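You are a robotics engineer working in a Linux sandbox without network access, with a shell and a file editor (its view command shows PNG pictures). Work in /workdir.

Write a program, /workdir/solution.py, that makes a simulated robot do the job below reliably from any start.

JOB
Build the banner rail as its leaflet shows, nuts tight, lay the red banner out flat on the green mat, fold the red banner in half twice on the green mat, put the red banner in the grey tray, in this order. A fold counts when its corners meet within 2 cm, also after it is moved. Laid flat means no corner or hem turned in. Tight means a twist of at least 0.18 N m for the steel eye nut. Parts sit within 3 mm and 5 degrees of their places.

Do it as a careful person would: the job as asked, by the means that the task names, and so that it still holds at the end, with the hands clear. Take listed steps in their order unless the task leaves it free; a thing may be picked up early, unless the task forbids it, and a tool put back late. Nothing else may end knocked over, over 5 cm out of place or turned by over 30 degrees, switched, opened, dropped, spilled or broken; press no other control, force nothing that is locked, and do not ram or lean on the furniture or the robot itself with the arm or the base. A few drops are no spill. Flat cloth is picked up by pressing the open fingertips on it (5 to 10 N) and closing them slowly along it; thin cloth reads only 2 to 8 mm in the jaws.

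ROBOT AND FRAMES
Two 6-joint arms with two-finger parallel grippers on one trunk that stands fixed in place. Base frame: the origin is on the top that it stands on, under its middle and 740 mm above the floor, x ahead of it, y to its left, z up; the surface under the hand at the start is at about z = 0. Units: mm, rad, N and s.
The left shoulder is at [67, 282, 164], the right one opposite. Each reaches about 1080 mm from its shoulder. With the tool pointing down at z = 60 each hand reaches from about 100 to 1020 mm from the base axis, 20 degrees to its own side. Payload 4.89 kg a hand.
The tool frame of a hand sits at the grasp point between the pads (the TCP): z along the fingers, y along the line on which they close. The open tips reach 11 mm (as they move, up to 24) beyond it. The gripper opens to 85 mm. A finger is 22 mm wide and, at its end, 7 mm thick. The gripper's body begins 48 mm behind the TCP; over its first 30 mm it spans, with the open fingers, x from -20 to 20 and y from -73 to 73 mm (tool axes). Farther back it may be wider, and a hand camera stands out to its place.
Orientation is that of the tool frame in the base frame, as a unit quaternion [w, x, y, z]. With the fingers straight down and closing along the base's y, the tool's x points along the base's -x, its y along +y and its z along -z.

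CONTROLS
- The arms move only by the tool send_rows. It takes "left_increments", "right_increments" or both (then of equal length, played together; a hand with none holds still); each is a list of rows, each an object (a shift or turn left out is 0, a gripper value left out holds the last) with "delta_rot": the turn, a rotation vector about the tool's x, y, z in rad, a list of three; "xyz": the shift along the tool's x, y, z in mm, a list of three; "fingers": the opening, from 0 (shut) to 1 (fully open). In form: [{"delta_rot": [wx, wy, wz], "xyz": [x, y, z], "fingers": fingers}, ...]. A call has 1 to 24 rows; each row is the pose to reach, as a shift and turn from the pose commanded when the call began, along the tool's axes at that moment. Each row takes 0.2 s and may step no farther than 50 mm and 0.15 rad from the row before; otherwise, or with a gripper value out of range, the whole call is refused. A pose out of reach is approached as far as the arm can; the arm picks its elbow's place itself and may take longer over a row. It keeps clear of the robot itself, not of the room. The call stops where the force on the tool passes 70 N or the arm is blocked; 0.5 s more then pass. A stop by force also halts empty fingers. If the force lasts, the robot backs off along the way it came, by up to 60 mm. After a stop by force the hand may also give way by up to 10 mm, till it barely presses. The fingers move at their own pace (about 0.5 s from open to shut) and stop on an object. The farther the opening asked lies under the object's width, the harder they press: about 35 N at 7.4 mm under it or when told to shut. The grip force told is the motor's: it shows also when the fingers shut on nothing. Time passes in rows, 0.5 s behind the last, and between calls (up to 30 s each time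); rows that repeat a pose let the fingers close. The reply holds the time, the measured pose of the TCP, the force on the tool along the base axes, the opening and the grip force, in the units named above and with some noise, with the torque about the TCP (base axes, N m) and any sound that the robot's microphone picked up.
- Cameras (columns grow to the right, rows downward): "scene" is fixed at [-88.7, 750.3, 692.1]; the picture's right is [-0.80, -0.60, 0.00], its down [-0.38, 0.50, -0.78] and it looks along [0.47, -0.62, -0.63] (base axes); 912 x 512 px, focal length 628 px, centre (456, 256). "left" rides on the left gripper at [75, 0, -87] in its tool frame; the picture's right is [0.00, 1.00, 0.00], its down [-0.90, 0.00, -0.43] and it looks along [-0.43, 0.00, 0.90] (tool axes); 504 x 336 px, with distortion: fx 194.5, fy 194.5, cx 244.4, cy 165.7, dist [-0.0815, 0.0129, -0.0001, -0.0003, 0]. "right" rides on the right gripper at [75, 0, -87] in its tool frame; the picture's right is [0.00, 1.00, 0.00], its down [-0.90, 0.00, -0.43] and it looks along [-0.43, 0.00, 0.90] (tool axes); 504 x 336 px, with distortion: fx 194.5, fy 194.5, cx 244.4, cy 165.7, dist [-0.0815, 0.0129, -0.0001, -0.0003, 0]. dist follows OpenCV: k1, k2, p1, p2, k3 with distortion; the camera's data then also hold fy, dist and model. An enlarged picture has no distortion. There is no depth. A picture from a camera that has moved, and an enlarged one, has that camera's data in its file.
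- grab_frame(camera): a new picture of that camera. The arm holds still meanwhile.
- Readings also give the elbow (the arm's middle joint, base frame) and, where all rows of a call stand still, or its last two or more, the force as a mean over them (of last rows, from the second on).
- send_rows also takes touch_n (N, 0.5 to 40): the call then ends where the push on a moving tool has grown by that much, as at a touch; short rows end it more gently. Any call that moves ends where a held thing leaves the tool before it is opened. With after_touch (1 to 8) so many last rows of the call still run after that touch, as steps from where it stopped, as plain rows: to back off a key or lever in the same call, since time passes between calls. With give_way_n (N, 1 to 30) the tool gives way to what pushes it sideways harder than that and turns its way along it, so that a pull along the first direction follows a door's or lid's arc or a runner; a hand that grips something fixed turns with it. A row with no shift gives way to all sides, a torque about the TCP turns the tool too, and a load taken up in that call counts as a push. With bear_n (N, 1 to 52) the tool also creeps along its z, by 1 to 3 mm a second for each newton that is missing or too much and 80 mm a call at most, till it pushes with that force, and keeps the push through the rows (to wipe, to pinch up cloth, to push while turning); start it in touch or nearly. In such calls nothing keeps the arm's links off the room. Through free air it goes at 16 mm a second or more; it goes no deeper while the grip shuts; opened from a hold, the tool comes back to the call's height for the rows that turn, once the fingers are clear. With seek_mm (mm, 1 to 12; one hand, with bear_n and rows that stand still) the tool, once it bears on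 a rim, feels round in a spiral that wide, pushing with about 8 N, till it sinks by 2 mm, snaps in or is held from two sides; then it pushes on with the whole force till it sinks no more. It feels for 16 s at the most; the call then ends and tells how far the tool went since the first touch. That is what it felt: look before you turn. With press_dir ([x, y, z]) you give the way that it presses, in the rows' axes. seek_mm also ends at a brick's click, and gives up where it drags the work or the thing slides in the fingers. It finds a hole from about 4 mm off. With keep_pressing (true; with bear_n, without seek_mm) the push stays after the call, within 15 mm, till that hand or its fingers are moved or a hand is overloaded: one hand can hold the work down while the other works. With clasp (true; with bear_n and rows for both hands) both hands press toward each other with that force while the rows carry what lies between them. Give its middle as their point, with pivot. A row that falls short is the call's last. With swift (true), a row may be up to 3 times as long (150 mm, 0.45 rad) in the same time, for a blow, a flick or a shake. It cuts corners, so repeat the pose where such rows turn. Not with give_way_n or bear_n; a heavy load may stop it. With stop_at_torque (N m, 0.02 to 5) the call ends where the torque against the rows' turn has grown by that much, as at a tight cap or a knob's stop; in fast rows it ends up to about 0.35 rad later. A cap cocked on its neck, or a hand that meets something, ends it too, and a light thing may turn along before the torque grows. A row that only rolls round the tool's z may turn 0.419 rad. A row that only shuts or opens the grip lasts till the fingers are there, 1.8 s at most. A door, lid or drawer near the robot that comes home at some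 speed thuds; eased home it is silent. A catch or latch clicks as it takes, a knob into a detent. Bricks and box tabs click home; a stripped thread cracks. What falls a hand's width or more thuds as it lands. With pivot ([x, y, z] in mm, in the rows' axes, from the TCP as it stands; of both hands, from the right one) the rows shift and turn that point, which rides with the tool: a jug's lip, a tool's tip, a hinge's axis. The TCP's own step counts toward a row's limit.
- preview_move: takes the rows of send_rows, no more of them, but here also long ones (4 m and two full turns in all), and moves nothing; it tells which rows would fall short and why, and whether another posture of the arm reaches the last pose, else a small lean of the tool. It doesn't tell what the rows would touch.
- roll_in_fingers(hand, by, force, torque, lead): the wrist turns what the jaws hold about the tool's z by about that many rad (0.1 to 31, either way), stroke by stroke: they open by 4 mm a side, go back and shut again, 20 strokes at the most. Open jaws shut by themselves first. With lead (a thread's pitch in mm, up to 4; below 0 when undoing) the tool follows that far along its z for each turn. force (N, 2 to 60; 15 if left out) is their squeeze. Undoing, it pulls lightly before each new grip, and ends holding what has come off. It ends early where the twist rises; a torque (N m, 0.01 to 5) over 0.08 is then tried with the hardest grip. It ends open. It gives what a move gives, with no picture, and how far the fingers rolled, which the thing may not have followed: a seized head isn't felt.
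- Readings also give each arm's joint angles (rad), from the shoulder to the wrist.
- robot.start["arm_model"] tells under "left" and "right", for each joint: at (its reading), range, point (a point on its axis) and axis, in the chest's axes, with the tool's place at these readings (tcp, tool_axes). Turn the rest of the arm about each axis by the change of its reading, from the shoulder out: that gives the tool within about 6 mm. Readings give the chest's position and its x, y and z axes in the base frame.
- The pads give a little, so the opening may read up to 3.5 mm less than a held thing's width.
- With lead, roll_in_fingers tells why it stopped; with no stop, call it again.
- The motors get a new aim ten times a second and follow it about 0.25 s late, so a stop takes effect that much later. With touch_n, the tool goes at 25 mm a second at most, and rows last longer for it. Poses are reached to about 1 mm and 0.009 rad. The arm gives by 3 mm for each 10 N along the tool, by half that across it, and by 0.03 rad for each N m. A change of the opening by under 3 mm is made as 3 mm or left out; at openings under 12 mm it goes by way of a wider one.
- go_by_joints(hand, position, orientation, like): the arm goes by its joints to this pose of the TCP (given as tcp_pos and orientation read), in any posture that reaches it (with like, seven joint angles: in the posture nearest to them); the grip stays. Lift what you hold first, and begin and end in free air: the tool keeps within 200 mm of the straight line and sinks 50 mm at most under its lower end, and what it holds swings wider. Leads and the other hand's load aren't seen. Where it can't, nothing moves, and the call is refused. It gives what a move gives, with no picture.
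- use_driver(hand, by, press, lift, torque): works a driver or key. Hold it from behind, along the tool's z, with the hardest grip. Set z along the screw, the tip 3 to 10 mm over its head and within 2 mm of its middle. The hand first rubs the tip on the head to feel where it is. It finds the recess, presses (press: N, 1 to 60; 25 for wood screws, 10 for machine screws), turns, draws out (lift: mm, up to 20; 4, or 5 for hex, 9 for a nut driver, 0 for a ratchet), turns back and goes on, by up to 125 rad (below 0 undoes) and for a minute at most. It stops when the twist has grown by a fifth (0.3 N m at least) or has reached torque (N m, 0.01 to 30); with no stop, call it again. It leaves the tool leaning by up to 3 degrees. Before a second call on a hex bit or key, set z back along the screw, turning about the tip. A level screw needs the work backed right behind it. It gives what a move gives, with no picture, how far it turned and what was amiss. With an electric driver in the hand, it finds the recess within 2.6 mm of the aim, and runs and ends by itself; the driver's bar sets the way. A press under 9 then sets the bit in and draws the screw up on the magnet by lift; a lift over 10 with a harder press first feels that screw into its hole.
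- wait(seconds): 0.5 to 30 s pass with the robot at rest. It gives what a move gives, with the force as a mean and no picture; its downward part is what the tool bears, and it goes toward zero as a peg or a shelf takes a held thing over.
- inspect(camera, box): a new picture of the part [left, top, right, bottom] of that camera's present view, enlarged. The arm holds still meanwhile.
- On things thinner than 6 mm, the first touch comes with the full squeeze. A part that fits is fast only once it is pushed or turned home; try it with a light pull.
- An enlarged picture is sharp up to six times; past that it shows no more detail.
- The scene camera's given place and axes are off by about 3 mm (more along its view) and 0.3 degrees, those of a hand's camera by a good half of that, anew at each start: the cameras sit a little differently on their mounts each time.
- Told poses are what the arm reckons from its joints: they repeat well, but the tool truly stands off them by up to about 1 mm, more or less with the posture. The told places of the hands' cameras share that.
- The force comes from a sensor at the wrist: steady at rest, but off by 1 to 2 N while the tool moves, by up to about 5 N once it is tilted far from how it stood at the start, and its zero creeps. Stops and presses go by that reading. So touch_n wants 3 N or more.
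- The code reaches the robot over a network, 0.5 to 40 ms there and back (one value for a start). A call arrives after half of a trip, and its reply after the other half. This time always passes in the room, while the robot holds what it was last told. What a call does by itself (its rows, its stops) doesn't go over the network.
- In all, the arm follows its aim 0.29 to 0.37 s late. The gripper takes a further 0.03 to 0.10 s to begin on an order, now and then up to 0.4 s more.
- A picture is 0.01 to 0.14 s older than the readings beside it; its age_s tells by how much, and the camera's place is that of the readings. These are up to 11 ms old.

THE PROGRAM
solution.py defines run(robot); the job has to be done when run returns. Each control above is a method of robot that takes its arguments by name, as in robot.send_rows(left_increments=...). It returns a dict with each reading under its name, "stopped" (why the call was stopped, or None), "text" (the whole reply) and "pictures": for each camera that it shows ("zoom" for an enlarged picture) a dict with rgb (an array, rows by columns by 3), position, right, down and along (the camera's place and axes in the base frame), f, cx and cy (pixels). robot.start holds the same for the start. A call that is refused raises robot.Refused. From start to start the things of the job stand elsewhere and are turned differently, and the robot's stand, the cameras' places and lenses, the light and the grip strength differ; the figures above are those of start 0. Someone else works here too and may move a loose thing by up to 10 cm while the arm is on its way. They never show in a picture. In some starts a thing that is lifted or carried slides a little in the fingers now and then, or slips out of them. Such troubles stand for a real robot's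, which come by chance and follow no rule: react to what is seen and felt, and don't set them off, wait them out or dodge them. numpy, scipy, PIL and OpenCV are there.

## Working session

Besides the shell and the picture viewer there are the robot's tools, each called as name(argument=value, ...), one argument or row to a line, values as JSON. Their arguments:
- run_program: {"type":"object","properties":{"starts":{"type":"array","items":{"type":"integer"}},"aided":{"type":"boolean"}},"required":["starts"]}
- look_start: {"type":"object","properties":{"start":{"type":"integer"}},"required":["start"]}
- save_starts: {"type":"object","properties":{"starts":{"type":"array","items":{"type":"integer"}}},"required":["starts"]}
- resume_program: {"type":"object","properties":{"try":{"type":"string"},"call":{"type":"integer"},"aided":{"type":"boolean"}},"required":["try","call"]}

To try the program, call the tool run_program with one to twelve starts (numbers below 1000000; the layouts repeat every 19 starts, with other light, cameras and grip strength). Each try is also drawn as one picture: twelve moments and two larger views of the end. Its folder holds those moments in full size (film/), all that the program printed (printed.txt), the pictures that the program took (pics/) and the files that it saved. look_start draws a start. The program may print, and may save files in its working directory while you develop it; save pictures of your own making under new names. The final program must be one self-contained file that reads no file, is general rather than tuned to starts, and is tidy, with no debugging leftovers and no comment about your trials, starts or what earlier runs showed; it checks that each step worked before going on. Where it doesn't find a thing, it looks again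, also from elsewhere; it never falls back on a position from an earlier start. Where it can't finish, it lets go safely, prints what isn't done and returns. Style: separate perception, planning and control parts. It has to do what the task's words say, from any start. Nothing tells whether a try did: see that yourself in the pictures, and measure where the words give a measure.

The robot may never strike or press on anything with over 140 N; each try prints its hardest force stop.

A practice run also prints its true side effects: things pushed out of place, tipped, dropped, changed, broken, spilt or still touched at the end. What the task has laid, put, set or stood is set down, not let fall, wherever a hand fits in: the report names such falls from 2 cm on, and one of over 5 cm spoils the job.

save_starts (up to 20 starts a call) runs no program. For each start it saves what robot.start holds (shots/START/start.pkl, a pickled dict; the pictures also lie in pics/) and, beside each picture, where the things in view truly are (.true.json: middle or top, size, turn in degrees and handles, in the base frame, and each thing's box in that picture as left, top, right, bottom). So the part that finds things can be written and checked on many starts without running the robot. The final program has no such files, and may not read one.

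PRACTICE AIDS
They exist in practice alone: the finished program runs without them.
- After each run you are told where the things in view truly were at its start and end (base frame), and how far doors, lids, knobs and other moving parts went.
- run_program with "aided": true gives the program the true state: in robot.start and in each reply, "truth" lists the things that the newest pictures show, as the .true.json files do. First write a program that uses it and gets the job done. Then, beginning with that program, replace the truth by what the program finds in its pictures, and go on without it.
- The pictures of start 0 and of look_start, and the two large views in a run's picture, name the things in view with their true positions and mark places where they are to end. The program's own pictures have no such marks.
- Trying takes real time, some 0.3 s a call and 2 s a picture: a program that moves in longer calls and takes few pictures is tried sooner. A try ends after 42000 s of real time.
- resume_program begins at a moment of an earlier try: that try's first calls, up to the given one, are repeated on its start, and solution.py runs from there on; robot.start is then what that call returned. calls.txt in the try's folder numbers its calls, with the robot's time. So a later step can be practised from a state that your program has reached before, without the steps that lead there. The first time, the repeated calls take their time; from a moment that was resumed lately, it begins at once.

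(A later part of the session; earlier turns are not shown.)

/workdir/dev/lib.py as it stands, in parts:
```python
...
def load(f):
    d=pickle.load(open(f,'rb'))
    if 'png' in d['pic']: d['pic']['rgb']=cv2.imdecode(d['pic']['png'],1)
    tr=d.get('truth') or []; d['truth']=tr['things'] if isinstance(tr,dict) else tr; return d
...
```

```bash
cd /workdir && cat src/20_vision.py src/22_shapes.py src/24_find.py
```

```text
# ======================================================================================
# Perception: cameras, top views and outline fitting
# ======================================================================================

FINGER_LINE = 0.13
TABLE_WARMTH, WARMTH_SPAN = 0.43, 0.48


def hue(rgb):
    """About 0 for grey and for the table, below -0.5 for the mat, above 0.3 for the banner."""
    logs = np.log(rgb.astype(np.float32) + 4)
    return logs[..., 0] + logs[..., 2] - 2 * logs[..., 1]


def warmth(rgb):
    logs = np.log(rgb.astype(np.float32) + 4)
    return logs[..., 0] - logs[..., 2]


def lightness(rgb):
    return np.log(rgb.astype(np.float32).mean(-1) + 4)


def disc(radius):
    size = 2 * max(1, int(round(radius))) + 1
    return cv2.getStructuringElement(cv2.MORPH_ELLIPSE, (size, size))


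def morph(mask, operation, radius):
    return cv2.morphologyEx(mask.astype(np.uint8), operation, disc(radius)) > 0


def largest(mask):
    labels, count = ndimage.label(mask)
    return labels == 1 + np.bincount(labels.ravel(), minlength=2)[1:].argmax() if count else mask


def hull(mask):
    filled = np.zeros(mask.shape, np.uint8)
    if mask.any():
        cv2.fillConvexPoly(filled, cv2.convexHull(np.argwhere(mask)[:, ::-1].astype(np.int32)), 1)
    return filled > 0


class View:
    """A picture with its camera; mount corrects the told camera pose (shift, turn; camera axes)."""

    def __init__(self, picture, mount=np.zeros(6)):
        self.picture = picture
        self.rgb = np.asarray(picture["rgb"])[:, :, :3]
        told = np.array([picture["right"], picture["down"], picture["along"]], float).T
        self.eye = np.array(picture["position"], float) + told @ mount[:3]
        self.axes = told @ turn(mount[3:])
        self.focal = vec(picture["f"], picture.get("fy", picture["f"]))
        self.centre = vec(picture["cx"], picture["cy"]) - 0.5
        self.radial = np.array(picture.get("dist", [0, 0]), float)[:2]
        self.tensors = {}

    def project(self, points):
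        local = (np.asarray(points, float) - self.eye) @ self.axes
        xy = local[..., :2] / np.maximum(local[..., 2:], 1.0)
        r2 = np.minimum((xy ** 2).sum(-1, keepdims=True), 9.0)
        return xy * (1 + self.radial[0] * r2 + self.radial[1] * r2 ** 2) * self.focal + self.centre

    def scale(self, point):
        """Pixels to a millimetre at this point."""
        return self.focal[0] / max(1.0, (np.asarray(point, float) - self.eye) @ self.axes[:, 2])

    def shows(self, pixels, margin=1.0):
        """Which pixels lie in the picture and above the hand's own fingers."""
        height, width = self.rgb.shape[:2]
        bottom = min(height - 1, self.centre[1] + FINGER_LINE * self.focal[1])
        return ((pixels[..., 0] >= margin) & (pixels[..., 0] <= width - 1 - margin)
                & (pixels[..., 1] >= margin) & (pixels[..., 1] <= bottom - margin))

    def edge_strength(self, pixels, normals, blur):
        """How clearly (0 to 1) the picture has an edge across the normals at these pixels."""
        blur = round(blur, 1)
        if blur not in self.tensors:
            image = np.log(self.rgb.astype(np.float32) + 25.0)
            gx, gy = (ndimage.gaussian_filter(image, (blur, blur, 0), order=order) * (2.5 * blur)
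                      for order in ((0, 1, 0), (1, 0, 0)))
            self.tensors[blur] = [(a * b).mean(2) for a, b in ((gx, gx), (gx, gy), (gy, gy))]
        where = [pixels[..., 1], pixels[..., 0]]
        xx, xy, yy = (ndimage.map_coordinates(t, where, order=1) for t in self.tensors[blur])
        nx, ny = normals[..., 0], normals[..., 1]
        over = np.maximum(xx * nx * nx + 2 * xy * nx * ny + yy * ny * ny, 0)
        strength = np.maximum(np.sqrt(over) - np.sqrt(np.maximum(xx + yy - over, 0)), 0)
        return strength / (strength + 0.15)


class Plan:
    """A picture laid out on a level plane; columns run along angle, rows across it."""

    def __init__(self, view, centre, half, z, pitch, angle=0.0):
        self.view, self.z, self.pitch = view, z, pitch
        self.basis = np.array([direction(angle), across(direction(angle))])
        count = np.round(np.ones(2) * half / pitch).astype(int)
        self.origin = np.asarray(centre[:2], float) - (count * pitch) @ self.basis
        self.xy = self.point(np.stack(np.meshgrid(*(np.arange(2 * n + 1) for n in count)), -1))
        pixels = view.project(np.dstack([self.xy, np.full(self.xy.shape[:2], z)])).astype(np.float32)
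        shrink = pitch * view.scale(at_height(centre, z))
        source = cv2.GaussianBlur(view.rgb, (0, 0), 0.4 * shrink) if shrink > 1.5 else view.rgb
        self.rgb = cv2.remap(source, pixels[..., 0], pixels[..., 1], cv2.INTER_LINEAR,
                             borderMode=cv2.BORDER_REPLICATE)
        self.seen = view.shows(pixels)

    def colours(self):
        """Hue, greyness (0 on the table, 1 on grey things) and lightness over that of the table."""
        rgb = cv2.GaussianBlur(self.rgb, (0, 0), 0.7)
        hues, warm, light = hue(rgb), warmth(rgb), lightness(rgb)
        table = self.seen & (np.abs(hues) < 0.2) & (np.abs(warm - TABLE_WARMTH) < 0.2)
        if table.sum() < 200:
            return hues, (TABLE_WARMTH - warm) / WARMTH_SPAN, light - np.median(light)
        return (hues - np.median(hues[table]), (np.median(warm[table]) - warm) / WARMTH_SPAN,
                light - np.median(light[table]))

    def point(self, pixels):
        return self.origin + (np.asarray(pixels, float) * self.pitch) @ self.basis

    def pixel(self, points):
        return (np.asarray(points, float)[..., :2] - self.origin) @ self.basis.T / self.pitch


def arc(centre, u, v, angles):
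    """Points and tangents of a circle spanned by the radii u and v."""
    c, s = np.cos(angles)[:, None], np.sin(angles)[:, None]
    return np.hstack([centre + c * u + s * v, (c * v - s * u) / norm(u)])


def line(a, b, gap=1.0):
    shares = np.linspace(0.05, 0.95, max(2, int(norm(b - a) / gap)))[:, None]
    return np.hstack([a + shares * (b - a), np.tile(unit(b - a), (len(shares), 1))])


def circle(centre, axis, radius, gap=1.0):
    u = unit(np.cross(axis, vec(0.3, 0.9, 0.1))) * radius
    return arc(centre, u, np.cross(axis, u), np.linspace(0, 2 * math.pi, int(6.3 * radius / gap), endpoint=False))


def cylinder(eye, foot, top, radius, bore=0.0, gap=1.0):
    """The visible edges of a cylinder, as points with tangents."""
    near, far = (top, foot) if (eye - top) @ (top - foot) > (eye - foot) @ (foot - top) else (foot, top)
    axis = unit(near - far)
    side = unit(np.cross(axis, eye - near)) * radius
    front = np.cross(side, axis)
    half = np.linspace(-1.5, 1.5, int(3 * radius / gap))
    slant = norm(np.cross(axis, unit(eye - near)))
    edges = [circle(near, axis, radius, gap), arc(far, front, side, half)]
    edges += [line(far + s, near + s, gap / max(slant, 0.05)) for s in (side, -side)]
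    if bore and slant < 0.97:
        edges.append(circle(near, axis, bore, gap))
    return np.vstack(edges)


def outline_score(view, edges, blur, shifts=np.zeros((1, 2))):
    """The mean edge strength along the edges, for each level shift of them."""
    middle = edges[:, :3].mean(0)
    pixels = view.project(edges[:, :3])
    run = view.project(edges[:, :3] + 0.2 * edges[:, 3:]) - pixels
    normals = run[:, ::-1] * (1, -1) / np.maximum(np.linalg.norm(run, axis=1, keepdims=True), 1e-6)
    moves = view.project(middle + np.pad(shifts, ((0, 0), (0, 1)))) - view.project(middle)
    blur = max(0.9, blur * view.scale(middle))
    return view.edge_strength(pixels + moves[:, None], normals, blur).mean(1)


class Sighting:
    """Where a thing was seen: its place on the table, its heading and how well the outline fitted."""

    def __init__(self, xy, angle, score=1.0, kind="", floor=0.0):
        self.xy, self.angle, self.score, self.kind, self.floor = np.asarray(xy, float), angle, score, kind, floor


def fit_outline(view, shape, xy, reach, angles=(0.0,), blur=0.8):
    """Searches round xy, and over the angles, for the pose at which shape(eye, xy, angle) fits best."""
    ticks = np.arange(-reach, reach + 0.01, 1.3 * blur)
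    shifts = np.stack(np.meshgrid(ticks, ticks), -1).reshape(-1, 2)
    leads = []
    for angle in angles:
        scores = outline_score(view, shape(view.eye, xy, angle)[::2], blur, shifts)
        leads.append((scores.max(), *(xy + shifts[scores.argmax()]), angle))
    free = 3 if len(angles) > 1 else 2
    best = None
    for lead in sorted(leads, reverse=True)[:3]:
        pose = np.array(lead[1:])
        for width in (blur, 0.25):
            def misfit(change):
                x, y, angle = pose + np.pad(change, (0, 3 - free))
                return -outline_score(view, shape(view.eye, vec(x, y), angle), width)[0]
            steps = np.vstack([np.zeros(free), np.diag(vec(1, 1, 0.07)[:free] * width)])
            found = optimize.minimize(misfit, steps[0], method="Nelder-Mead",
                                      options={"initial_simplex": steps, "xatol": 0.02, "fatol": 1e-3, "maxfev": 70})
            pose[:free] += found.x
        if best is None or -found.fun > best.score:
            best = Sighting(pose[:2], pose[2], -found.fun)
    return best


def peak(scores):
    """The column and row of the highest score, to a fraction of a pixel."""
    row, column = np.unravel_index(scores[1:-1, 1:-1].argmax(), np.array(scores.shape) - 2)
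    place = []
    for first, (a, b, c) in ((column, scores[row + 1, column:column + 3]), (row, scores[row:row + 3, column + 1])):
        place.append(first + 1 + np.clip((a - c) / (2 * min(a - 2 * b + c, -1e-9)), -1, 1))
    return np.array(place)


def calibrate_mount(pictures, spot):
    """The camera mount error that makes pictures of one patterned spot agree, and their disagreement."""
    def pattern(view, half):
        grey = np.log(Plan(view, spot, half, spot[2], 0.2).rgb.astype(np.float32).sum(2) + 30)
        return cv2.GaussianBlur(grey, (0, 0), 1.5) - cv2.GaussianBlur(grey, (0, 0), 6)

    def misfit(values):
        mount, point = values[:6], at_height(values[6:], spot[2])
        views = [View(picture, mount) for picture in pictures]
        errors = [(view.project(point) - pixel) / view.scale(point) / 0.15 for view, pixel in zip(views, pixels)]
        return np.r_[np.ravel(errors), mount[:3] / 2.0, mount[3:] / 0.003]

    told = [View(picture) for picture in pictures]
    template, pixels = pattern(told[0], 15), []
    for view in told:
        shift = peak(cv2.matchTemplate(pattern(view, 24), template, cv2.TM_CCOEFF_NORMED)) * 0.2 - 9
        pixels.append(view.project(spot + at_height(shift, 0)))
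    found = optimize.least_squares(misfit, np.r_[np.zeros(6), spot[:2]], x_scale=[1, 1, 1, 0.003, 0.003, 0.003, 1, 1])
    return found.x[:6], 0.15 * np.abs(found.fun[:-6]).max()

# ======================================================================================
# Perception: the parts of the rail kit
# ======================================================================================

MAT_SIZE, MAT_TOP = vec(560, 340), 3.0
LEAFLET_DEPTH, LEAFLET_SLOPE = 195.0, 1.38
RAIL_SIZE, RAIL_TOP = vec(300, 30), 24.5
STUD_OFFSET, STUD_TOP = 115.0, 51.0
STRIP_SIZE, STRIP_THICKNESS = vec(300, 28), 9.0
SPACER_RADIUS, SPACER_HEIGHT = 9.0, 10.0
NUT_RADIUS, NUT_BASE_HEIGHT = 11.0, 10.2
EYE_HEIGHT, EYE_RADIUS, EYE_WIRE = 24.4, 11.4, 2.9
NUT_DROOP = math.radians(17)


def stud(foot_z):
    def shape(eye, xy, angle):
        top = at_height(xy, STUD_TOP)
        return np.vstack([cylinder(eye, at_height(xy, foot_z), top - 0.7 * UP, 3.0, gap=0.4),
                          circle(top, UP, 2.2, 0.4)])
    return shape


def strip_end(floor):
    """The end of the strip that angle points to, placed by its hole."""
    def shape(eye, xy, angle):
        hole, along = at_height(xy, floor + STRIP_THICKNESS), at_height(direction(angle), 0)
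        side, end = np.cross(UP, along) * STRIP_SIZE[1] / 2, hole + along * (STRIP_SIZE[0] / 2 - STUD_OFFSET)
        return np.vstack([circle(hole, UP, 3.7, 0.4), line(end - side, end + side, 1.0)]
                         + [line(hole + s - 25 * along, end + s, 2.0) for s in (side, -side)])
    return shape


def strip_sides(floor):
    def shape(eye, xy, angle):
        middle, along = at_height(xy, floor + STRIP_THICKNESS), at_height(direction(angle), 0)
        side = np.cross(UP, along) * STRIP_SIZE[1] / 2
        return np.vstack([line(middle + s - 20 * along, middle + s + 20 * along) for s in (side, -side)])
    return shape


def flat_spacer(floor):
    def shape(eye, xy, angle):
        return cylinder(eye, at_height(xy, floor), at_height(xy, floor + SPACER_HEIGHT), SPACER_RADIUS, 3.3, 0.7)
    return shape


def tipped_spacer(floor):
    def shape(eye, xy, angle):
        middle, half = at_height(xy, floor + SPACER_RADIUS), at_height(direction(angle), 0) * SPACER_HEIGHT / 2
        return cylinder(eye, middle - half, middle + half, SPACER_RADIUS, 3.3, 0.7)
    return shape


def nut_edges(eye, foot, axis, side):
    """An eye nut whose base begins at foot; side lies in the plane of the eye."""
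    def in_base(points):
        height = (points - foot) @ axis
        return ((height > 0.2) & (height < NUT_BASE_HEIGHT - 0.2)
                & (np.linalg.norm(points - foot - height[..., None] * axis, axis=-1) < NUT_RADIUS - 0.2))

    def in_eye(points):
        offset = points - foot - EYE_HEIGHT * axis
        spread = np.hypot(offset @ axis, offset @ side) - EYE_RADIUS
        return np.hypot(spread, offset @ np.cross(axis, side)) < EYE_WIRE - 0.4

    wire = arc(foot + EYE_HEIGHT * axis, axis * EYE_RADIUS, side * EYE_RADIUS, np.arange(0, 6.28, 0.1))
    rim = np.cross(wire[:, 3:], eye - wire[:, :3])
    rim = np.pad(EYE_WIRE * rim / np.linalg.norm(rim, axis=1, keepdims=True), ((0, 0), (0, 3)))
    edges = np.vstack([cylinder(eye, foot, foot + NUT_BASE_HEIGHT * axis, NUT_RADIUS), wire + rim, wire - rim])
    rays = edges[:, None, :3] + np.arange(0, 36, 3.0)[:, None] * unit(eye - foot)
    return edges[~(in_base(rays) | in_eye(rays)).any(1)]


def lying_nut_frame(xy, angle, floor):
    """Foot and axis of a nut on its side; xy is the middle of its base and angle points to its eye."""
    axis = at_height(direction(angle) * math.cos(NUT_DROOP), -math.sin(NUT_DROOP))
    height = NUT_RADIUS * math.cos(NUT_DROOP) + NUT_BASE_HEIGHT / 2 * math.sin(NUT_DROOP)
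    return at_height(xy, floor + height) - axis * NUT_BASE_HEIGHT / 2, axis


def lying_nut(floor):
    def shape(eye, xy, angle):
        foot, axis = lying_nut_frame(xy - 11 * direction(angle), angle, floor)
        return nut_edges(eye, foot, axis, at_height(across(direction(angle)), 0))
    return shape


def standing_nut(floor):
    def shape(eye, xy, angle):
        return nut_edges(eye, at_height(xy, floor), UP, at_height(direction(angle), 0))
    return shape


class Box:
    """A level rectangle: centre, heading of its long side and size."""

    def __init__(self, xy, angle, size):
        self.xy, self.angle, self.size = np.asarray(xy, float), angle, np.asarray(size, float)
        self.basis = np.array([direction(angle), across(direction(angle))])

    def point(self, along, side=0.0):
        return self.xy + vec(along, side) @ self.basis

    def local(self, points):
        return (np.asarray(points, float)[..., :2] - self.xy) @ self.basis.T

    def outside(self, points):
        """How far the points lie outside; below 0 within."""
        return (np.abs(self.local(points)) - self.size / 2).max(-1)


def box_round(plan, mask):
    (x, y), size, degrees = cv2.minAreaRect(np.argwhere(mask)[:, ::-1].astype(np.float32))
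    angle = heading(plan.basis[0]) + math.radians(degrees) + (math.pi / 2 if size[0] < size[1] else 0)
    return Box(plan.point((x, y)), wrap(angle, math.pi), (vec(max(size), min(size)) + 1) * plan.pitch)


def find_mat(views):
    plans = [Plan(view, vec(380, 0), vec(450, 700), MAT_TOP, 2.0) for view in views]
    green = np.any([plan.seen & (plan.colours()[0] < -0.4) for plan in plans], 0)
    green = largest(morph(morph(green, cv2.MORPH_CLOSE, 2), cv2.MORPH_OPEN, 3))
    if green.any():
        box = box_round(plans[0], green)
        if np.abs(box.size - MAT_SIZE).max() < 25:
            return Box(box.xy, wrap(box.angle - math.pi / 2, math.pi) + math.pi / 2, MAT_SIZE)
    return None


def find_leaflet(view, mat):
    """The ground under the leaflet's stand, which rises from the box's near side; None if unseen."""
    plan = Plan(view, mat.xy + vec(250, 250), vec(200, 400), 0.0, 2.0)
    hues, grey, light = plan.colours()
    paper = morph(plan.seen & (grey > 0.5) & (light > 0.2) & (np.abs(hues) < 0.3), cv2.MORPH_CLOSE, 4)
    paper = largest(morph(paper, cv2.MORPH_OPEN, 11))
    rows = np.flatnonzero(paper.any(1))
    if len(rows) < 60:
        return None
    front = plan.point(np.c_[paper.argmax(1)[rows], rows])
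    front = front[front[:, 0] < np.percentile(front[:, 0], 30) + 15]
    dx, dy, x, y = cv2.fitLine(front.astype(np.float32), cv2.DIST_L1, 0, 0.01, 0.01).ravel()
    edge = Box((x, y), wrap(math.atan2(dy, dx) - math.pi / 2, math.pi) + math.pi / 2, (0, 0))
    span = edge.local(front)[:, 0]
    return Box(edge.point((span.max() + span.min()) / 2, -LEAFLET_DEPTH / 2), edge.angle,
               (np.ptp(span) + 20, LEAFLET_DEPTH))


def find_bar(views, z, size, bright):
    """The best match for a long grey bar, bright or dark, whose top lies at this height."""
    pitch, total, count = 2.5, 0.0, 0.0
    for view in views:
        plan = Plan(view, vec(330, 150), 560, z, pitch)
        hues, grey, light = plan.colours()
        match = np.clip(2.5 * grey - 0.9, 0, 1) * (np.abs(hues) < 0.3) * ((light > 0.22) == bright)
        total, count = total + match * plan.seen, count + plan.seen
    image = np.where(count > 0, total / np.maximum(count, 1), 0.5).astype(np.float32)
    middle, (length, width) = image.shape[0] // 2, np.round(size / pitch).astype(int)
    best = (0.0, None)
    for degrees in np.arange(-90, 90, 1.5):
        spin = cv2.getRotationMatrix2D((middle, middle), degrees, 1)
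        turned = cv2.warpAffine(image, spin, image.shape)
        flank, gap = cv2.blur(turned, (length + 1, 3)), width // 2 + 5
        scores = cv2.blur(turned, (length + 1, width | 1)) - np.maximum(np.roll(flank, gap, 0), np.roll(flank, -gap, 0))
        if scores.max() > best[0]:
            xy = plan.point(cv2.invertAffineTransform(spin) @ np.r_[peak(scores), 1])
            best = (scores.max(), Box(xy, math.radians(degrees), size))
    return best[1] if best[0] > 0.5 else None


def find_specks(view, centre, half, covered):
    """Places of small things that stand out from the table or the mat, outside the covered boxes."""
    plan = Plan(view, centre, half, 6.0, 1.0)
    hues, grey, light = plan.colours()
    mat, table = hues < -0.4, (np.abs(hues) < 0.25) & (np.abs(grey) < 0.3)
    ground = morph(plan.seen & (mat | table), cv2.MORPH_OPEN, 4)
    banner = morph(morph(hues > 0.35, cv2.MORPH_OPEN, 4), cv2.MORPH_DILATE, 8)
    inside = morph(hull(ground), cv2.MORPH_ERODE, 3) & ~banner
    for box in covered:
        inside &= box.outside(plan.xy) > 0
    for base in ARM_BASE.values():
        inside &= np.linalg.norm(plan.xy - base, axis=-1) > 85
    odd = morph(inside & (grey > 0.35) & (np.abs(hues) < 0.3), cv2.MORPH_OPEN, 1)
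    labels, _ = ndimage.label(morph(odd, cv2.MORPH_CLOSE, 4))
    specks = []
    for index, window in enumerate(ndimage.find_objects(labels), 1):
        pixels = np.argwhere(labels[window] == index)[:, ::-1] + (window[1].start, window[0].start)
        size = sorted(cv2.minAreaRect(pixels.astype(np.float32))[1])
        if len(pixels) > 70 and size[0] > 7 and 12 < size[1] < 60:
            specks.append(plan.point(pixels.mean(0)))
    return specks


PART_SHAPES = {"flat spacer": (flat_spacer, 0.0), "tipped spacer": (tipped_spacer, math.pi),
               "lying nut": (lying_nut, 2 * math.pi), "standing nut": (standing_nut, math.pi)}


def fit_part(view, xy, floor, reach, kinds=tuple(PART_SHAPES), angle=None):
    """The small part that best explains the outline near xy, or None."""
    best = None
    for kind in kinds:
        shape, period = PART_SHAPES[kind]
        angles = np.arange(0, period + 0.01, 0.2) if angle is None or not period else angle + vec(-0.15, 0, 0.15)
        seen = fit_outline(view, shape(floor), xy, reach, angles, 1.1)
        seen.kind, seen.floor = kind, floor
        if best is None or seen.score > best.score:
            best = seen
    return best if best.score > 0.3 else None
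```

```bash
cd /workdir && cat dev/hooks.py dev/r1.py dev/lib.py dev/pk.py
```

```text
import pickle, time, sys, traceback
T0 = time.time(); PICN = [0]; TRUTH = {}
def log(*a):
    with open('log.txt', 'a') as f: print(*a, file=f)
def _who(skip=()):
    f = sys._getframe(2); names = []
    while f and len(names) < 2:
        n = f.f_code.co_name
        if n not in ('call', 'play', 'follow', 'move', 'shift', 'travel', 'enlarge', 'spot', 'area', 'whole', 'reach', '<lambda>', '<listcomp>', '<genexpr>', '<dictcomp>', '_call', '_w') : names.append(n)
        f = f.f_back
    return '<'.join(names)
def f1(v): return '(' + ','.join('%.1f' % x for x in v) + ')'
_call0 = Arms.call; CALLN = [0]
def _call(self, control, **k):
    CALLN[0] += 1
    try: r = _call0(self, control, **k)
    except Exception as e:
        log(CALLN[0], 'REFUSED', _who(), control, str(e)[:200]); raise
    tr = r.get('truth') or []
    tr = tr['things'] if isinstance(tr, dict) else tr
    TRUTH['now'] = tr
    if control in ('grab_frame', 'inspect'):
        pic = dict(r['pictures']['zoom' if control == 'inspect' else k['camera']]); PICN[0] += 1
        pic['png'] = cv2.imencode('.png', np.asarray(pic.pop('rgb')))[1]
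        name = '%03d_%s' % (PICN[0], _who().split('<')[0])
        pickle.dump({'pic': pic, 'truth': tr, 'hand': k['camera'], 'mount': TRUTH.get('mount', {}).get(k['camera']), 'state': {a: b for a, b in self.state.items() if a not in ('pictures', 'truth', 'text', 'arm_model')}}, open(name + '.pkl', 'wb'))
        log(CALLN[0], '  pic', name)
    elif control == 'preview_move':
        if not r['text'].startswith('every'): log(CALLN[0], '  no', _who(), r['text'][:110].replace('\n', ' '))
    else:
        hs = [h for h in HANDS if h + '_increments' in k or k.get('hand') == h] or HANDS
        opt = ' '.join('%s=%.2g' % (a, b) for a, b in k.items() if isinstance(b, (int, float)) and a != 'swift')
        s = (r['stopped'] or ''); s = s.split('): ')[-1][:45] if s else ''
        log(CALLN[0], r['time_s'], _who(), opt, *['%s%s F%s T%.2f j%.2f w%.1f' % (h[0], f1(r[h + '_tcp_pos']), f1(r.get(h + '_mean force', r[h + '_ft_force'])), r[h + '_ft_torque'][2], r[h + '_joint angles'][-1], r[h + '_width']) for h in hs], ('STOP ' + s) if s else '')
    return r
Arms.call = _call
_eyes0 = Eyes.__init__
def _eyes(self, arms):
    _eyes0(self, arms); TRUTH['mount'] = self.mount
Eyes.__init__ = _eyes
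def show(x):
    if isinstance(x, Sighting): return '[%s %s %.0f s%.2f]' % (x.kind, f1(x.xy), math.degrees(x.angle), x.score)
    if isinstance(x, Box): return '[box %s %.1f %s]' % (f1(x.xy), math.degrees(x.angle), f1(x.size))
    if isinstance(x, Grasp): return '[grasp %s yaw%.2f lean%.2f>%.2f]' % (x.hand, x.yaw, x.lean, x.towards)
    if isinstance(x, np.ndarray): return f1(x.ravel()[:12])
    if isinstance(x, (list, tuple)): return '(' + ' '.join(show(y) for y in x) + ')'
    if isinstance(x, float): return '%.2f' % x
    return str(x)[:150]
def trace(owner, *names):
    for name in names:
        def make(fn, name):
            def _w(*a, **k):
                r = fn(*a, **k); log('   =', name, show(r)); return r
            return _w
        if owner is None: globals()[name] = make(globals()[name], name)
        else: setattr(owner, name, make(getattr(owner, name), name))
def truths(*keys):
    log('   truth', *['%s%s/%s/%s' % (t['name'].split()[-1], f1(t.get('centre', t.get('top'))), t.get('yaw'), t.get('tilt')) for t in TRUTH.get('now', []) if any(k in t['name'] for k in keys)])
def guarded(go):
    def run(robot):
        try: go(robot)
        except Exception: log(traceback.format_exc())
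        log('real', time.time() - T0)
    return run
trace(None,'fit_part','find_bar','find_mat','find_leaflet','calibrate_mount','find_specks')
trace(Bench,'look_down','choose_grasp','check_from_hover','take','lower')
trace(Scene,'free_spot')
trace(RailBuilder,'fit_strip','fit_spacer','fit_nut','thread_on','screw_down','measure_studs','measure_strip')
def go(robot):
    arms=Arms(robot); eyes=Eyes(arms); scene=Scene(); bench=Bench(arms,eyes,scene)
    bench.overview(); RailBuilder(arms,eyes,scene,bench).build(); log('DONE')
    arms.travel({'right':(at_height(scene.rail.xy,220),tool(math.pi/2))},200); eyes.area('right',scene.rail.xy,vec(160,60),40); truths('rail','strip','spacer','nut')
run=guarded(go)
import glob,pickle,sys,os,time,json
src=''.join(open(f).read() for f in sorted(glob.glob('/workdir/src/*.py')))
exec(compile(src,'src','exec'),globals())
def load(f):
    d=pickle.load(open(f,'rb'))
    if 'png' in d['pic']: d['pic']['rgb']=cv2.imdecode(d['pic']['png'],1)
    tr=d.get('truth') or []; d['truth']=tr['things'] if isinstance(tr,dict) else tr; return d
def tru(d,name): return [t for t in d['truth'] if name in t['name']]
def draw(view,edges,im=None,col=(0,255,0)):
    im=cv2.resize(view.rgb[:,:,::-1],None,fx=2,fy=2,interpolation=cv2.INTER_CUBIC) if im is None else im
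    for p in view.project(edges[:,:3]): cv2.circle(im,tuple(int(round(v*2+0.5)) for v in p),1,col,-1)
    return im
def crop(view,im,P,half,size=260):
    c=view.project(P)*2; w=half*view.scale(P)*2
    return cv2.warpAffine(im,np.array([[size/2/w,0,size/2-c[0]*size/2/w],[0,size/2/w,size/2-c[1]*size/2/w]]),(size,size))
def label(im,t):
    for k,l in enumerate(t.split('\n')): cv2.putText(im,l,(3,13+14*k),0,0.42,(0,255,255),1)
    return im
def sheet(ims,cols,out='/workdir/view/a.png'):
    H=max(i.shape[0] for i in ims); W=max(i.shape[1] for i in ims)
    ims=[np.pad(i,((0,H-i.shape[0]),(0,W-i.shape[1]),(0,0))) for i in ims]
    while len(ims)%cols: ims.append(ims[0]*0)
    cv2.imwrite(out,np.vstack([np.hstack(ims[i:i+cols]) for i in range(0,len(ims),cols)]))
np.set_printoptions(precision=2,suppress=True,linewidth=160)
def alltruth(R):
    T={}
    for f in sorted(glob.glob(R+'/*.pkl')):
        for t in load(f)['truth']: T[(t['name'],tuple(t.get('centre',t.get('top'))))]=t
    return {'truth':list(T.values())}
def rail_of(d): return np.array([t for t in d['truth'] if t['name']=='banner rail'][0]['centre'])
def view_of(d): return View(d['pic'],d['mount'] if d.get('mount') is not None else np.zeros(6))
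import sys,cv2,numpy as np,glob,os,pickle
def sheet(files,cols=3,scale=1.0,out='/workdir/view/a.png'):
    ims=[]
    for f in files:
        if f.endswith('.pkl'):
            d=pickle.load(open(f,'rb')); im=(cv2.imdecode(d['pic']['png'],1) if 'png' in d['pic'] else d['pic']['rgb'])[:,:,::-1].copy()
        else: im=cv2.imread(f)
        im=cv2.resize(im,(int(504*scale),int(504*scale*im.shape[0]/im.shape[1])),interpolation=cv2.INTER_AREA if scale<=1 else cv2.INTER_CUBIC)
        tag=[p for p in f.split('/') if 'start' in p]
        cv2.putText(im,(tag[0].split('start')[1] if tag else '')+' '+os.path.basename(f)[:-4],(4,14),0,0.45,(0,255,255),1)
        ims.append(im)
    H=max(i.shape[0] for i in ims)
    ims=[np.pad(i,((0,H-i.shape[0]),(0,0),(0,0))) for i in ims]
    while len(ims)%cols: ims.append(ims[0]*0)
    cv2.imwrite(out,np.vstack([np.hstack(ims[i:i+cols]) for i in range(0,len(ims),cols)]))
if __name__=='__main__':
    sheet(sys.argv[3:],int(sys.argv[1]),float(sys.argv[2]))
```

```bash
cd /workdir && for s in 0 6 2; do echo "== $s"; grep -n "= fit_spacer\|= fit_nut\|= fit_strip" runs/013_start$s/log.txt | head -14 | tr '\n' ' '; echo; done; L=$(grep -n "= fit_spacer False" runs/013_start0/log.txt | sed -n 2p | cut -d: -f1); sed -n "$L,+22p" runs/013_start0/log.txt | cut -c1-190
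```

```text
== 0
77:   = fit_strip True 126:   = fit_spacer False 175:   = fit_spacer False 224:   = fit_spacer False 273:   = fit_spacer False 322:   = fit_spacer False 371:   = fit_spacer False 420:   = fit_spacer False 469:   = fit_spacer False 
== 6
76:   = fit_strip False 112:   = fit_strip True 134:   = fit_spacer True 159:   = fit_spacer True 205:   = fit_nut False 251:   = fit_nut False 297:   = fit_nut False 343:   = fit_nut False 389:   = fit_nut False 435:   = fit_nut False 481:   = fit_nut False 527:   = fit_nut False 
== 2
81:   = fit_strip True 104:   = fit_spacer True 146:   = fit_spacer True 233:   = fit_nut False 279:   = fit_nut False 325:   = fit_nut False 371:   = fit_nut False 417:   = fit_nut False 463:   = fit_nut False 509:   = fit_nut False 555:   = fit_nut False 
   = fit_spacer False
113 103.7 look_down<fit_spacer  r(277.7,235.6,118.8) F(0.4,0.1,0.2) T0.00 j1.05 w30.0 
114   pic 036_look_down
   = look_down [ (256.9,235.2) 0 s0.60]
   = choose_grasp [grasp right yaw0.85 lean0.00>0.00]
116 105.6 take<fetch  r(393.0,354.2,80.7) F(0.1,0.2,0.5) T0.02 j0.16 w30.0 
117   pic 037_check_from_hover
   = fit_part [flat spacer (392.8,354.6) 0 s0.45]
   = check_from_hover [flat spacer (392.8,354.6) 0 s0.45]
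118 106.9 grip<take  r(392.0,354.5,47.9) F(0.2,0.1,0.1) T0.02 j0.16 w30.0 
119 108.2 grip<take touch_n=8 r(392.0,355.2,46.2) F(0.3,0.1,1.7) T0.00 j0.16 w30.4 STOP the force on the tool changed by as much as w
120 109.1 grip<take  r(393.2,353.5,80.7) F(0.1,0.4,-0.2) T-0.01 j0.16 w30.0 
   = take None
   = choose_grasp [grasp right yaw0.85 lean0.00>0.00]
122 110.5 take<fetch  r(392.8,354.8,80.4) F(0.2,0.1,0.2) T0.02 j0.15 w30.0 
123   pic 038_check_from_hover
   = fit_part [flat spacer (392.1,355.0) 0 s0.40]
   = check_from_hover [flat spacer (392.1,355.0) 0 s0.40]
124 111.8 grip<take  r(391.8,355.6,47.8) F(0.2,-0.1,0.1) T0.01 j0.15 w30.0 
125 113.0 grip<take touch_n=8 r(392.3,356.2,46.1) F(0.3,-0.1,1.1) T0.00 j0.15 w30.0 STOP the force on the tool changed by as much as w
126 113.9 grip<take  r(391.5,354.4,80.5) F(0.1,0.0,-0.3) T0.00 j0.15 w30.0 
   = take None
   = choose_grasp [grasp right yaw0.85 lean0.00>0.00]
```

```bash
cd /workdir && sed -n "78,125p" runs/013_start0/log.txt | cut -c1-200 | head -40; grep -h "118\b\|119\b" runs/013_start0/calls.txt | cut -c1-400; ls runs/013_start0 | head -80 | tr '\n' ' '
```

```text
49 50.1 look_down<fit_spacer  r(277.2,234.7,118.8) F(0.5,0.2,-0.3) T0.00 j1.06 w42.0 
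50   pic 024_look_down
   = look_down [ (257.0,235.4) 0 s0.59]
   = choose_grasp [grasp right yaw0.86 lean0.00>0.00]
52 52.1 take<fetch  r(387.5,358.0,80.5) F(0.8,0.3,0.4) T-0.01 j0.15 w30.0 
53   pic 025_check_from_hover
   = fit_part [flat spacer (390.4,359.2) 0 s0.45]
   = check_from_hover [flat spacer (390.4,359.2) 0 s0.45]
54 53.4 grip<take  r(390.2,359.3,46.8) F(0.3,0.3,0.2) T0.01 j0.15 w30.0 
55 54.6 grip<take touch_n=8 r(390.2,360.0,46.4) F(0.5,0.0,1.2) T-0.01 j0.15 w30.0 STOP the force on the tool changed by as much as w
56 55.6 grip<take  r(390.9,358.6,79.9) F(0.3,0.3,-0.5) T0.00 j0.15 w30.0 
   = take None
   = choose_grasp [grasp right yaw0.87 lean0.00>0.00]
58 57.0 take<fetch  r(390.1,359.6,81.3) F(0.3,0.3,0.2) T0.01 j0.15 w30.0 
59   pic 026_check_from_hover
   = fit_part [flat spacer (390.2,358.8) 0 s0.44]
   = check_from_hover [flat spacer (390.2,358.8) 0 s0.44]
60 58.3 grip<take  r(390.5,358.4,47.4) F(0.2,0.2,0.4) T0.01 j0.15 w30.0 
61 59.5 grip<take touch_n=8 r(390.6,359.6,46.1) F(0.2,-0.1,1.2) T-0.01 j0.14 w30.0 STOP the force on the tool changed by as much as w
62 60.5 grip<take  r(389.7,357.7,80.7) F(0.3,0.6,-0.4) T0.00 j0.15 w30.0 
   = take None
   = choose_grasp [grasp right yaw0.86 lean0.00>0.00]
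64 61.9 take<fetch  r(390.4,359.1,80.6) F(0.4,0.2,0.1) T0.01 j0.14 w30.0 
65   pic 027_check_from_hover
   = fit_part [flat spacer (389.7,359.6) 0 s0.39]
   = check_from_hover [flat spacer (389.7,359.6) 0 s0.39]
66 63.2 grip<take  r(389.2,359.6,47.9) F(0.1,0.0,0.3) T0.01 j0.15 w30.0 
67 64.4 grip<take touch_n=8 r(389.6,359.9,44.9) F(-0.1,0.0,-0.3) T0.00 j0.15 w30.0 STOP the force on the tool changed by as much as w
68 65.4 grip<take  r(389.5,358.7,81.4) F(-0.3,0.0,-0.2) T-0.01 j0.15 w30.0 
   = take None
   = choose_grasp [grasp right yaw0.87 lean0.00>0.00]
70 66.8 take<fetch  r(389.6,360.3,80.9) F(0.3,0.2,-0.3) T0.00 j0.15 w30.0 
71   pic 028_check_from_hover
   = fit_part [flat spacer (392.7,355.3) 0 s0.43]
   = check_from_hover [flat spacer (392.7,355.3) 0 s0.43]
72 68.1 grip<take  r(393.2,355.1,48.1) F(0.4,0.2,0.9) T0.01 j0.14 w30.0 
73 69.3 grip<take touch_n=8 r(393.0,355.9,46.5) F(0.4,0.2,1.4) T0.00 j0.14 w30.0 STOP the force on the tool changed by as much as w
74 70.3 grip<take  r(391.6,354.7,80.4) F(0.3,0.3,-0.3) T-0.01 j0.14 w30.0 
   = take None
   = choose_grasp [grasp right yaw0.86 lean0.00>0.00]
118 106.9 s send_rows
119 108.2 s send_rows
132 118.8 s send_rows
133 118.9 s preview_move
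001___init__.pkl 002___init__.pkl 003_overview.pkl 004_search.pkl 005_search.pkl 006_search.pkl 007_search.pkl 008_search.pkl 009_search.pkl 010_search.pkl 011_search.pkl 012_search.pkl 013_search.pkl 014_calibrate.pkl 015_calibrate.pkl 016_calibrate.pkl 017_calibrate.pkl 018_calibrate.pkl 019_look_down.pkl 020_look_down.pkl 021_look_down.pkl 022_look_down.pkl 023_check_from_hover.pkl 024_look_down.pkl 025_check_from_hover.pkl 026_check_from_hover.pkl 027_check_from_hover.pkl 028_check_from_hover.pkl 029_check_from_hover.pkl 030_look_down.pkl 031_check_from_hover.pkl 032_check_from_hover.pkl 033_check_from_hover.pkl 034_check_from_hover.pkl 035_check_from_hover.pkl 036_look_down.pkl 037_check_from_hover.pkl 038_check_from_hover.pkl 039_check_from_hover.pkl 040_check_from_hover.pkl 041_check_from_hover.pkl 042_look_down.pkl 043_check_from_hover.pkl 044_check_from_hover.pkl 045_check_from_hover.pkl 046_check_from_hover.pkl 047_check_from_hover.pkl 048_look_down.pkl 049_check_from_hover.pkl 050_check_from_hover.pkl 051_check_from_hover.pkl 052_check_from_hover.pkl 053_check_from_hover.pkl 054_look_down.pkl 055_check_from_hover.pkl 056_check_from_hover.pkl 057_check_from_hover.pkl 058_check_from_hover.pkl 059_check_from_hover.pkl 060_look_down.pkl 061_check_from_hover.pkl 062_check_from_hover.pkl 063_check_from_hover.pkl 064_check_from_hover.pkl 065_check_from_hover.pkl 066_look_down.pkl 067_check_from_hover.pkl 068_check_from_hover.pkl 069_check_from_hover.pkl 070_check_from_hover.pkl 071_check_from_hover.pkl calls.txt film film.png log.txt pics printed.txt solution.py 
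```

```bash
cd /workdir && sed -n "160,185p" runs/013_start6/log.txt | cut -c1-200; echo; sed -n "234,250p" runs/013_start2/log.txt | cut -c1-200
```

```text
   = choose_grasp [grasp right yaw1.00 lean0.00>0.00]
110 122.5 take<fetch  r(483.5,318.7,80.7) F(0.1,0.1,0.2) T0.00 j-0.11 w30.4 
111   pic 034_check_from_hover
   = fit_part [lying nut (494.1,331.2) 57 s0.56]
   = check_from_hover [lying nut (494.1,331.2) 57 s0.56]
112 123.9 grip<take  r(485.4,318.5,48.0) F(-0.6,0.9,1.5) T0.00 j-0.11 w30.0 
113 125.0 grip<take touch_n=8 r(485.7,318.2,48.0) F(-0.5,0.9,1.7) T0.00 j-0.11 w30.0 STOP the force on the tool changed by as much as w
114 125.9 grip<take  r(485.1,316.7,80.0) F(0.3,0.2,-0.1) T-0.02 j-0.10 w30.4 
   = take None
   = choose_grasp [grasp right yaw1.00 lean0.00>0.00]
116 127.2 take<fetch  r(484.6,317.8,80.8) F(-0.2,0.2,0.4) T0.00 j-0.11 w30.4 
117   pic 035_check_from_hover
   = fit_part [lying nut (494.0,331.4) 57 s0.57]
   = check_from_hover [lying nut (494.0,331.4) 57 s0.57]
118 128.7 grip<take  r(486.3,317.7,56.2) F(0.9,-1.9,16.8) T-0.07 j-0.11 w31.2 
119 129.6 grip<take touch_n=8 r(485.4,317.9,52.9) F(-0.5,2.2,-0.6) T-0.02 j-0.11 w30.0 STOP the force on the tool changed by as much as w
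120 130.5 grip<take  r(485.6,316.5,81.4) F(0.2,-0.1,0.0) T-0.04 j-0.11 w30.4 
   = take None
   = choose_grasp [grasp right yaw1.00 lean0.00>0.00]
122 131.8 take<fetch  r(485.0,317.9,80.2) F(-0.2,-0.1,0.4) T-0.01 j-0.11 w30.4 
123   pic 036_check_from_hover
   = fit_part [lying nut (494.2,331.2) 57 s0.55]
   = check_from_hover [lying nut (494.2,331.2) 57 s0.55]
124 133.2 grip<take  r(486.5,317.9,55.9) F(-0.4,-1.8,15.4) T-0.01 j-0.10 w30.8 
125 134.3 grip<take touch_n=8 r(486.4,318.0,56.3) F(-1.3,0.2,2.8) T-0.03 j-0.10 w30.4 STOP the force on the tool changed by as much as w
126 135.2 grip<take  r(484.8,317.1,79.1) F(0.5,0.1,-0.1) T-0.01 j-0.10 w30.4 

   = choose_grasp [grasp right yaw6.78 lean0.00>0.00]
159 191.9 take<fetch  r(365.9,135.8,83.2) F(-0.7,-0.2,0.8) T0.01 j0.37 w31.4 
160   pic 039_check_from_hover
   = fit_part [lying nut (348.7,132.1) 205 s0.42]
   = check_from_hover [lying nut (348.7,132.1) 205 s0.42]
161 193.4 grip<take  r(363.9,139.0,50.7) F(0.2,0.8,0.9) T0.00 j0.42 w31.4 
162 195.3 grip<take touch_n=8 r(364.3,139.2,32.3) F(0.2,0.2,1.4) T0.03 j0.42 w31.4 STOP the force on the tool changed by as much as w
163 196.4 grip<take  r(362.4,139.5,83.6) F(-0.3,0.4,-0.7) T0.00 j0.42 w31.4 
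   = take None
   = choose_grasp [grasp right yaw6.72 lean0.00>0.00]
165 197.7 take<fetch  r(363.9,138.5,83.8) F(-1.8,0.7,0.8) T0.00 j0.43 w31.4 
166   pic 040_check_from_hover
   = fit_part [lying nut (347.4,131.7) 207 s0.45]
   = check_from_hover [lying nut (347.4,131.7) 207 s0.45]
167 199.2 grip<take  r(362.2,139.1,50.7) F(-0.1,0.2,1.1) T0.02 j0.39 w31.4 
168 200.9 grip<take touch_n=8 r(362.7,139.0,32.7) F(-0.3,-0.3,1.3) T0.04 j0.40 w31.4 STOP the force on the tool changed by as much as w
169 202.0 grip<take  r(362.1,138.9,83.5) F(-0.4,0.3,0.3) T-0.01 j0.41 w31.4 
```

```bash
cd /workdir && python dev/pk.py 3 0.8 runs/013_start0/025_check_from_hover.pkl runs/013_start0/037_check_from_hover.pkl runs/013_start6/034_check_from_hover.pkl runs/013_start2/039_check_from_hover.pkl runs/013_start0/005_search.pkl runs/013_start6/005_search.pkl; python - <<'E'
import sys; sys.path.insert(0,'/workdir/dev')
from lib import *
for f in ['runs/013_start0/025_check_from_hover.pkl','runs/013_start6/034_check_from_hover.pkl','runs/013_start2/039_check_from_hover.pkl']:
    d=load(f); print(f,[(t['name'],t.get('centre',t.get('top')),t.get('yaw'),t.get('tilt')) for t in d['truth']])
E
```

```text
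runs/013_start0/025_check_from_hover.pkl [('black clamp strip', [372.0, 235.0, 29.0], 0.0, 0), ('white nylon spacer', [121.0, 293.0, 5.0], 81.0, 0), ('white nylon spacer', [368.0, 423.0, 5.0], 15.0, 0), ('steel eye nut', [274.0, 437.0, 8.0], 161.0, 107), ('steel eye nut', [389.0, 364.0, 8.0], 29.0, 107), ('red banner', [347.0, -36.0, 23.0], None, None), ('green mat', [372.0, -100.0, 3.0], -90.0, None), ('grey tray', [327.0, -535.0, 4.0], -103.0, None), ('banner rail', [372.0, 235.0, 29.0], 0.0, 0), ('banner rail leaflet', [644.0, 200.0, 133.0], -90.0, 0)]
runs/013_start6/034_check_from_hover.pkl [('black clamp strip', [371.0, 283.0, 29.0], 0.0, 0), ('white nylon spacer', [487.0, 284.0, 38.0], 73.0, 0), ('white nylon spacer', [258.0, 284.0, 38.0], -100.0, 0), ('steel eye nut', [495.0, 335.0, 8.0], 146.0, 107), ('steel eye nut', [453.0, 406.0, 8.0], 52.0, 107), ('red banner', [347.0, -101.0, 27.0], None, None), ('green mat', [372.0, -50.0, 3.0], -90.0, None), ('grey tray', [317.0, -473.0, 4.0], -102.0, None), ('banner rail', [372.0, 284.0, 29.0], 0.0, 0), ('banner rail leaflet', [644.0, 250.0, 133.0], -90.0, 0)]
runs/013_start2/039_check_from_hover.pkl [('black clamp strip', [372.0, 235.0, 29.0], 0.0, 0), ('white nylon spacer', [487.0, 236.0, 38.0], -39.0, 0), ('white nylon spacer', [257.0, 236.0, 38.0], 177.0, 0), ('steel eye nut', [344.0, 131.0, 11.0], -66.0, 105), ('steel eye nut', [365.0, 111.0, 11.0], 142.0, 106), ('red banner', [361.0, -112.0, 27.0], None, None), ('green mat', [372.0, -100.0, 3.0], -90.0, None), ('grey tray', [452.0, -519.0, 4.0], -91.0, None), ('banner rail', [372.0, 236.0, 29.0], 0.0, 0), ('banner rail leaflet', [644.0, 200.0, 133.0], -90.0, 0)]
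```

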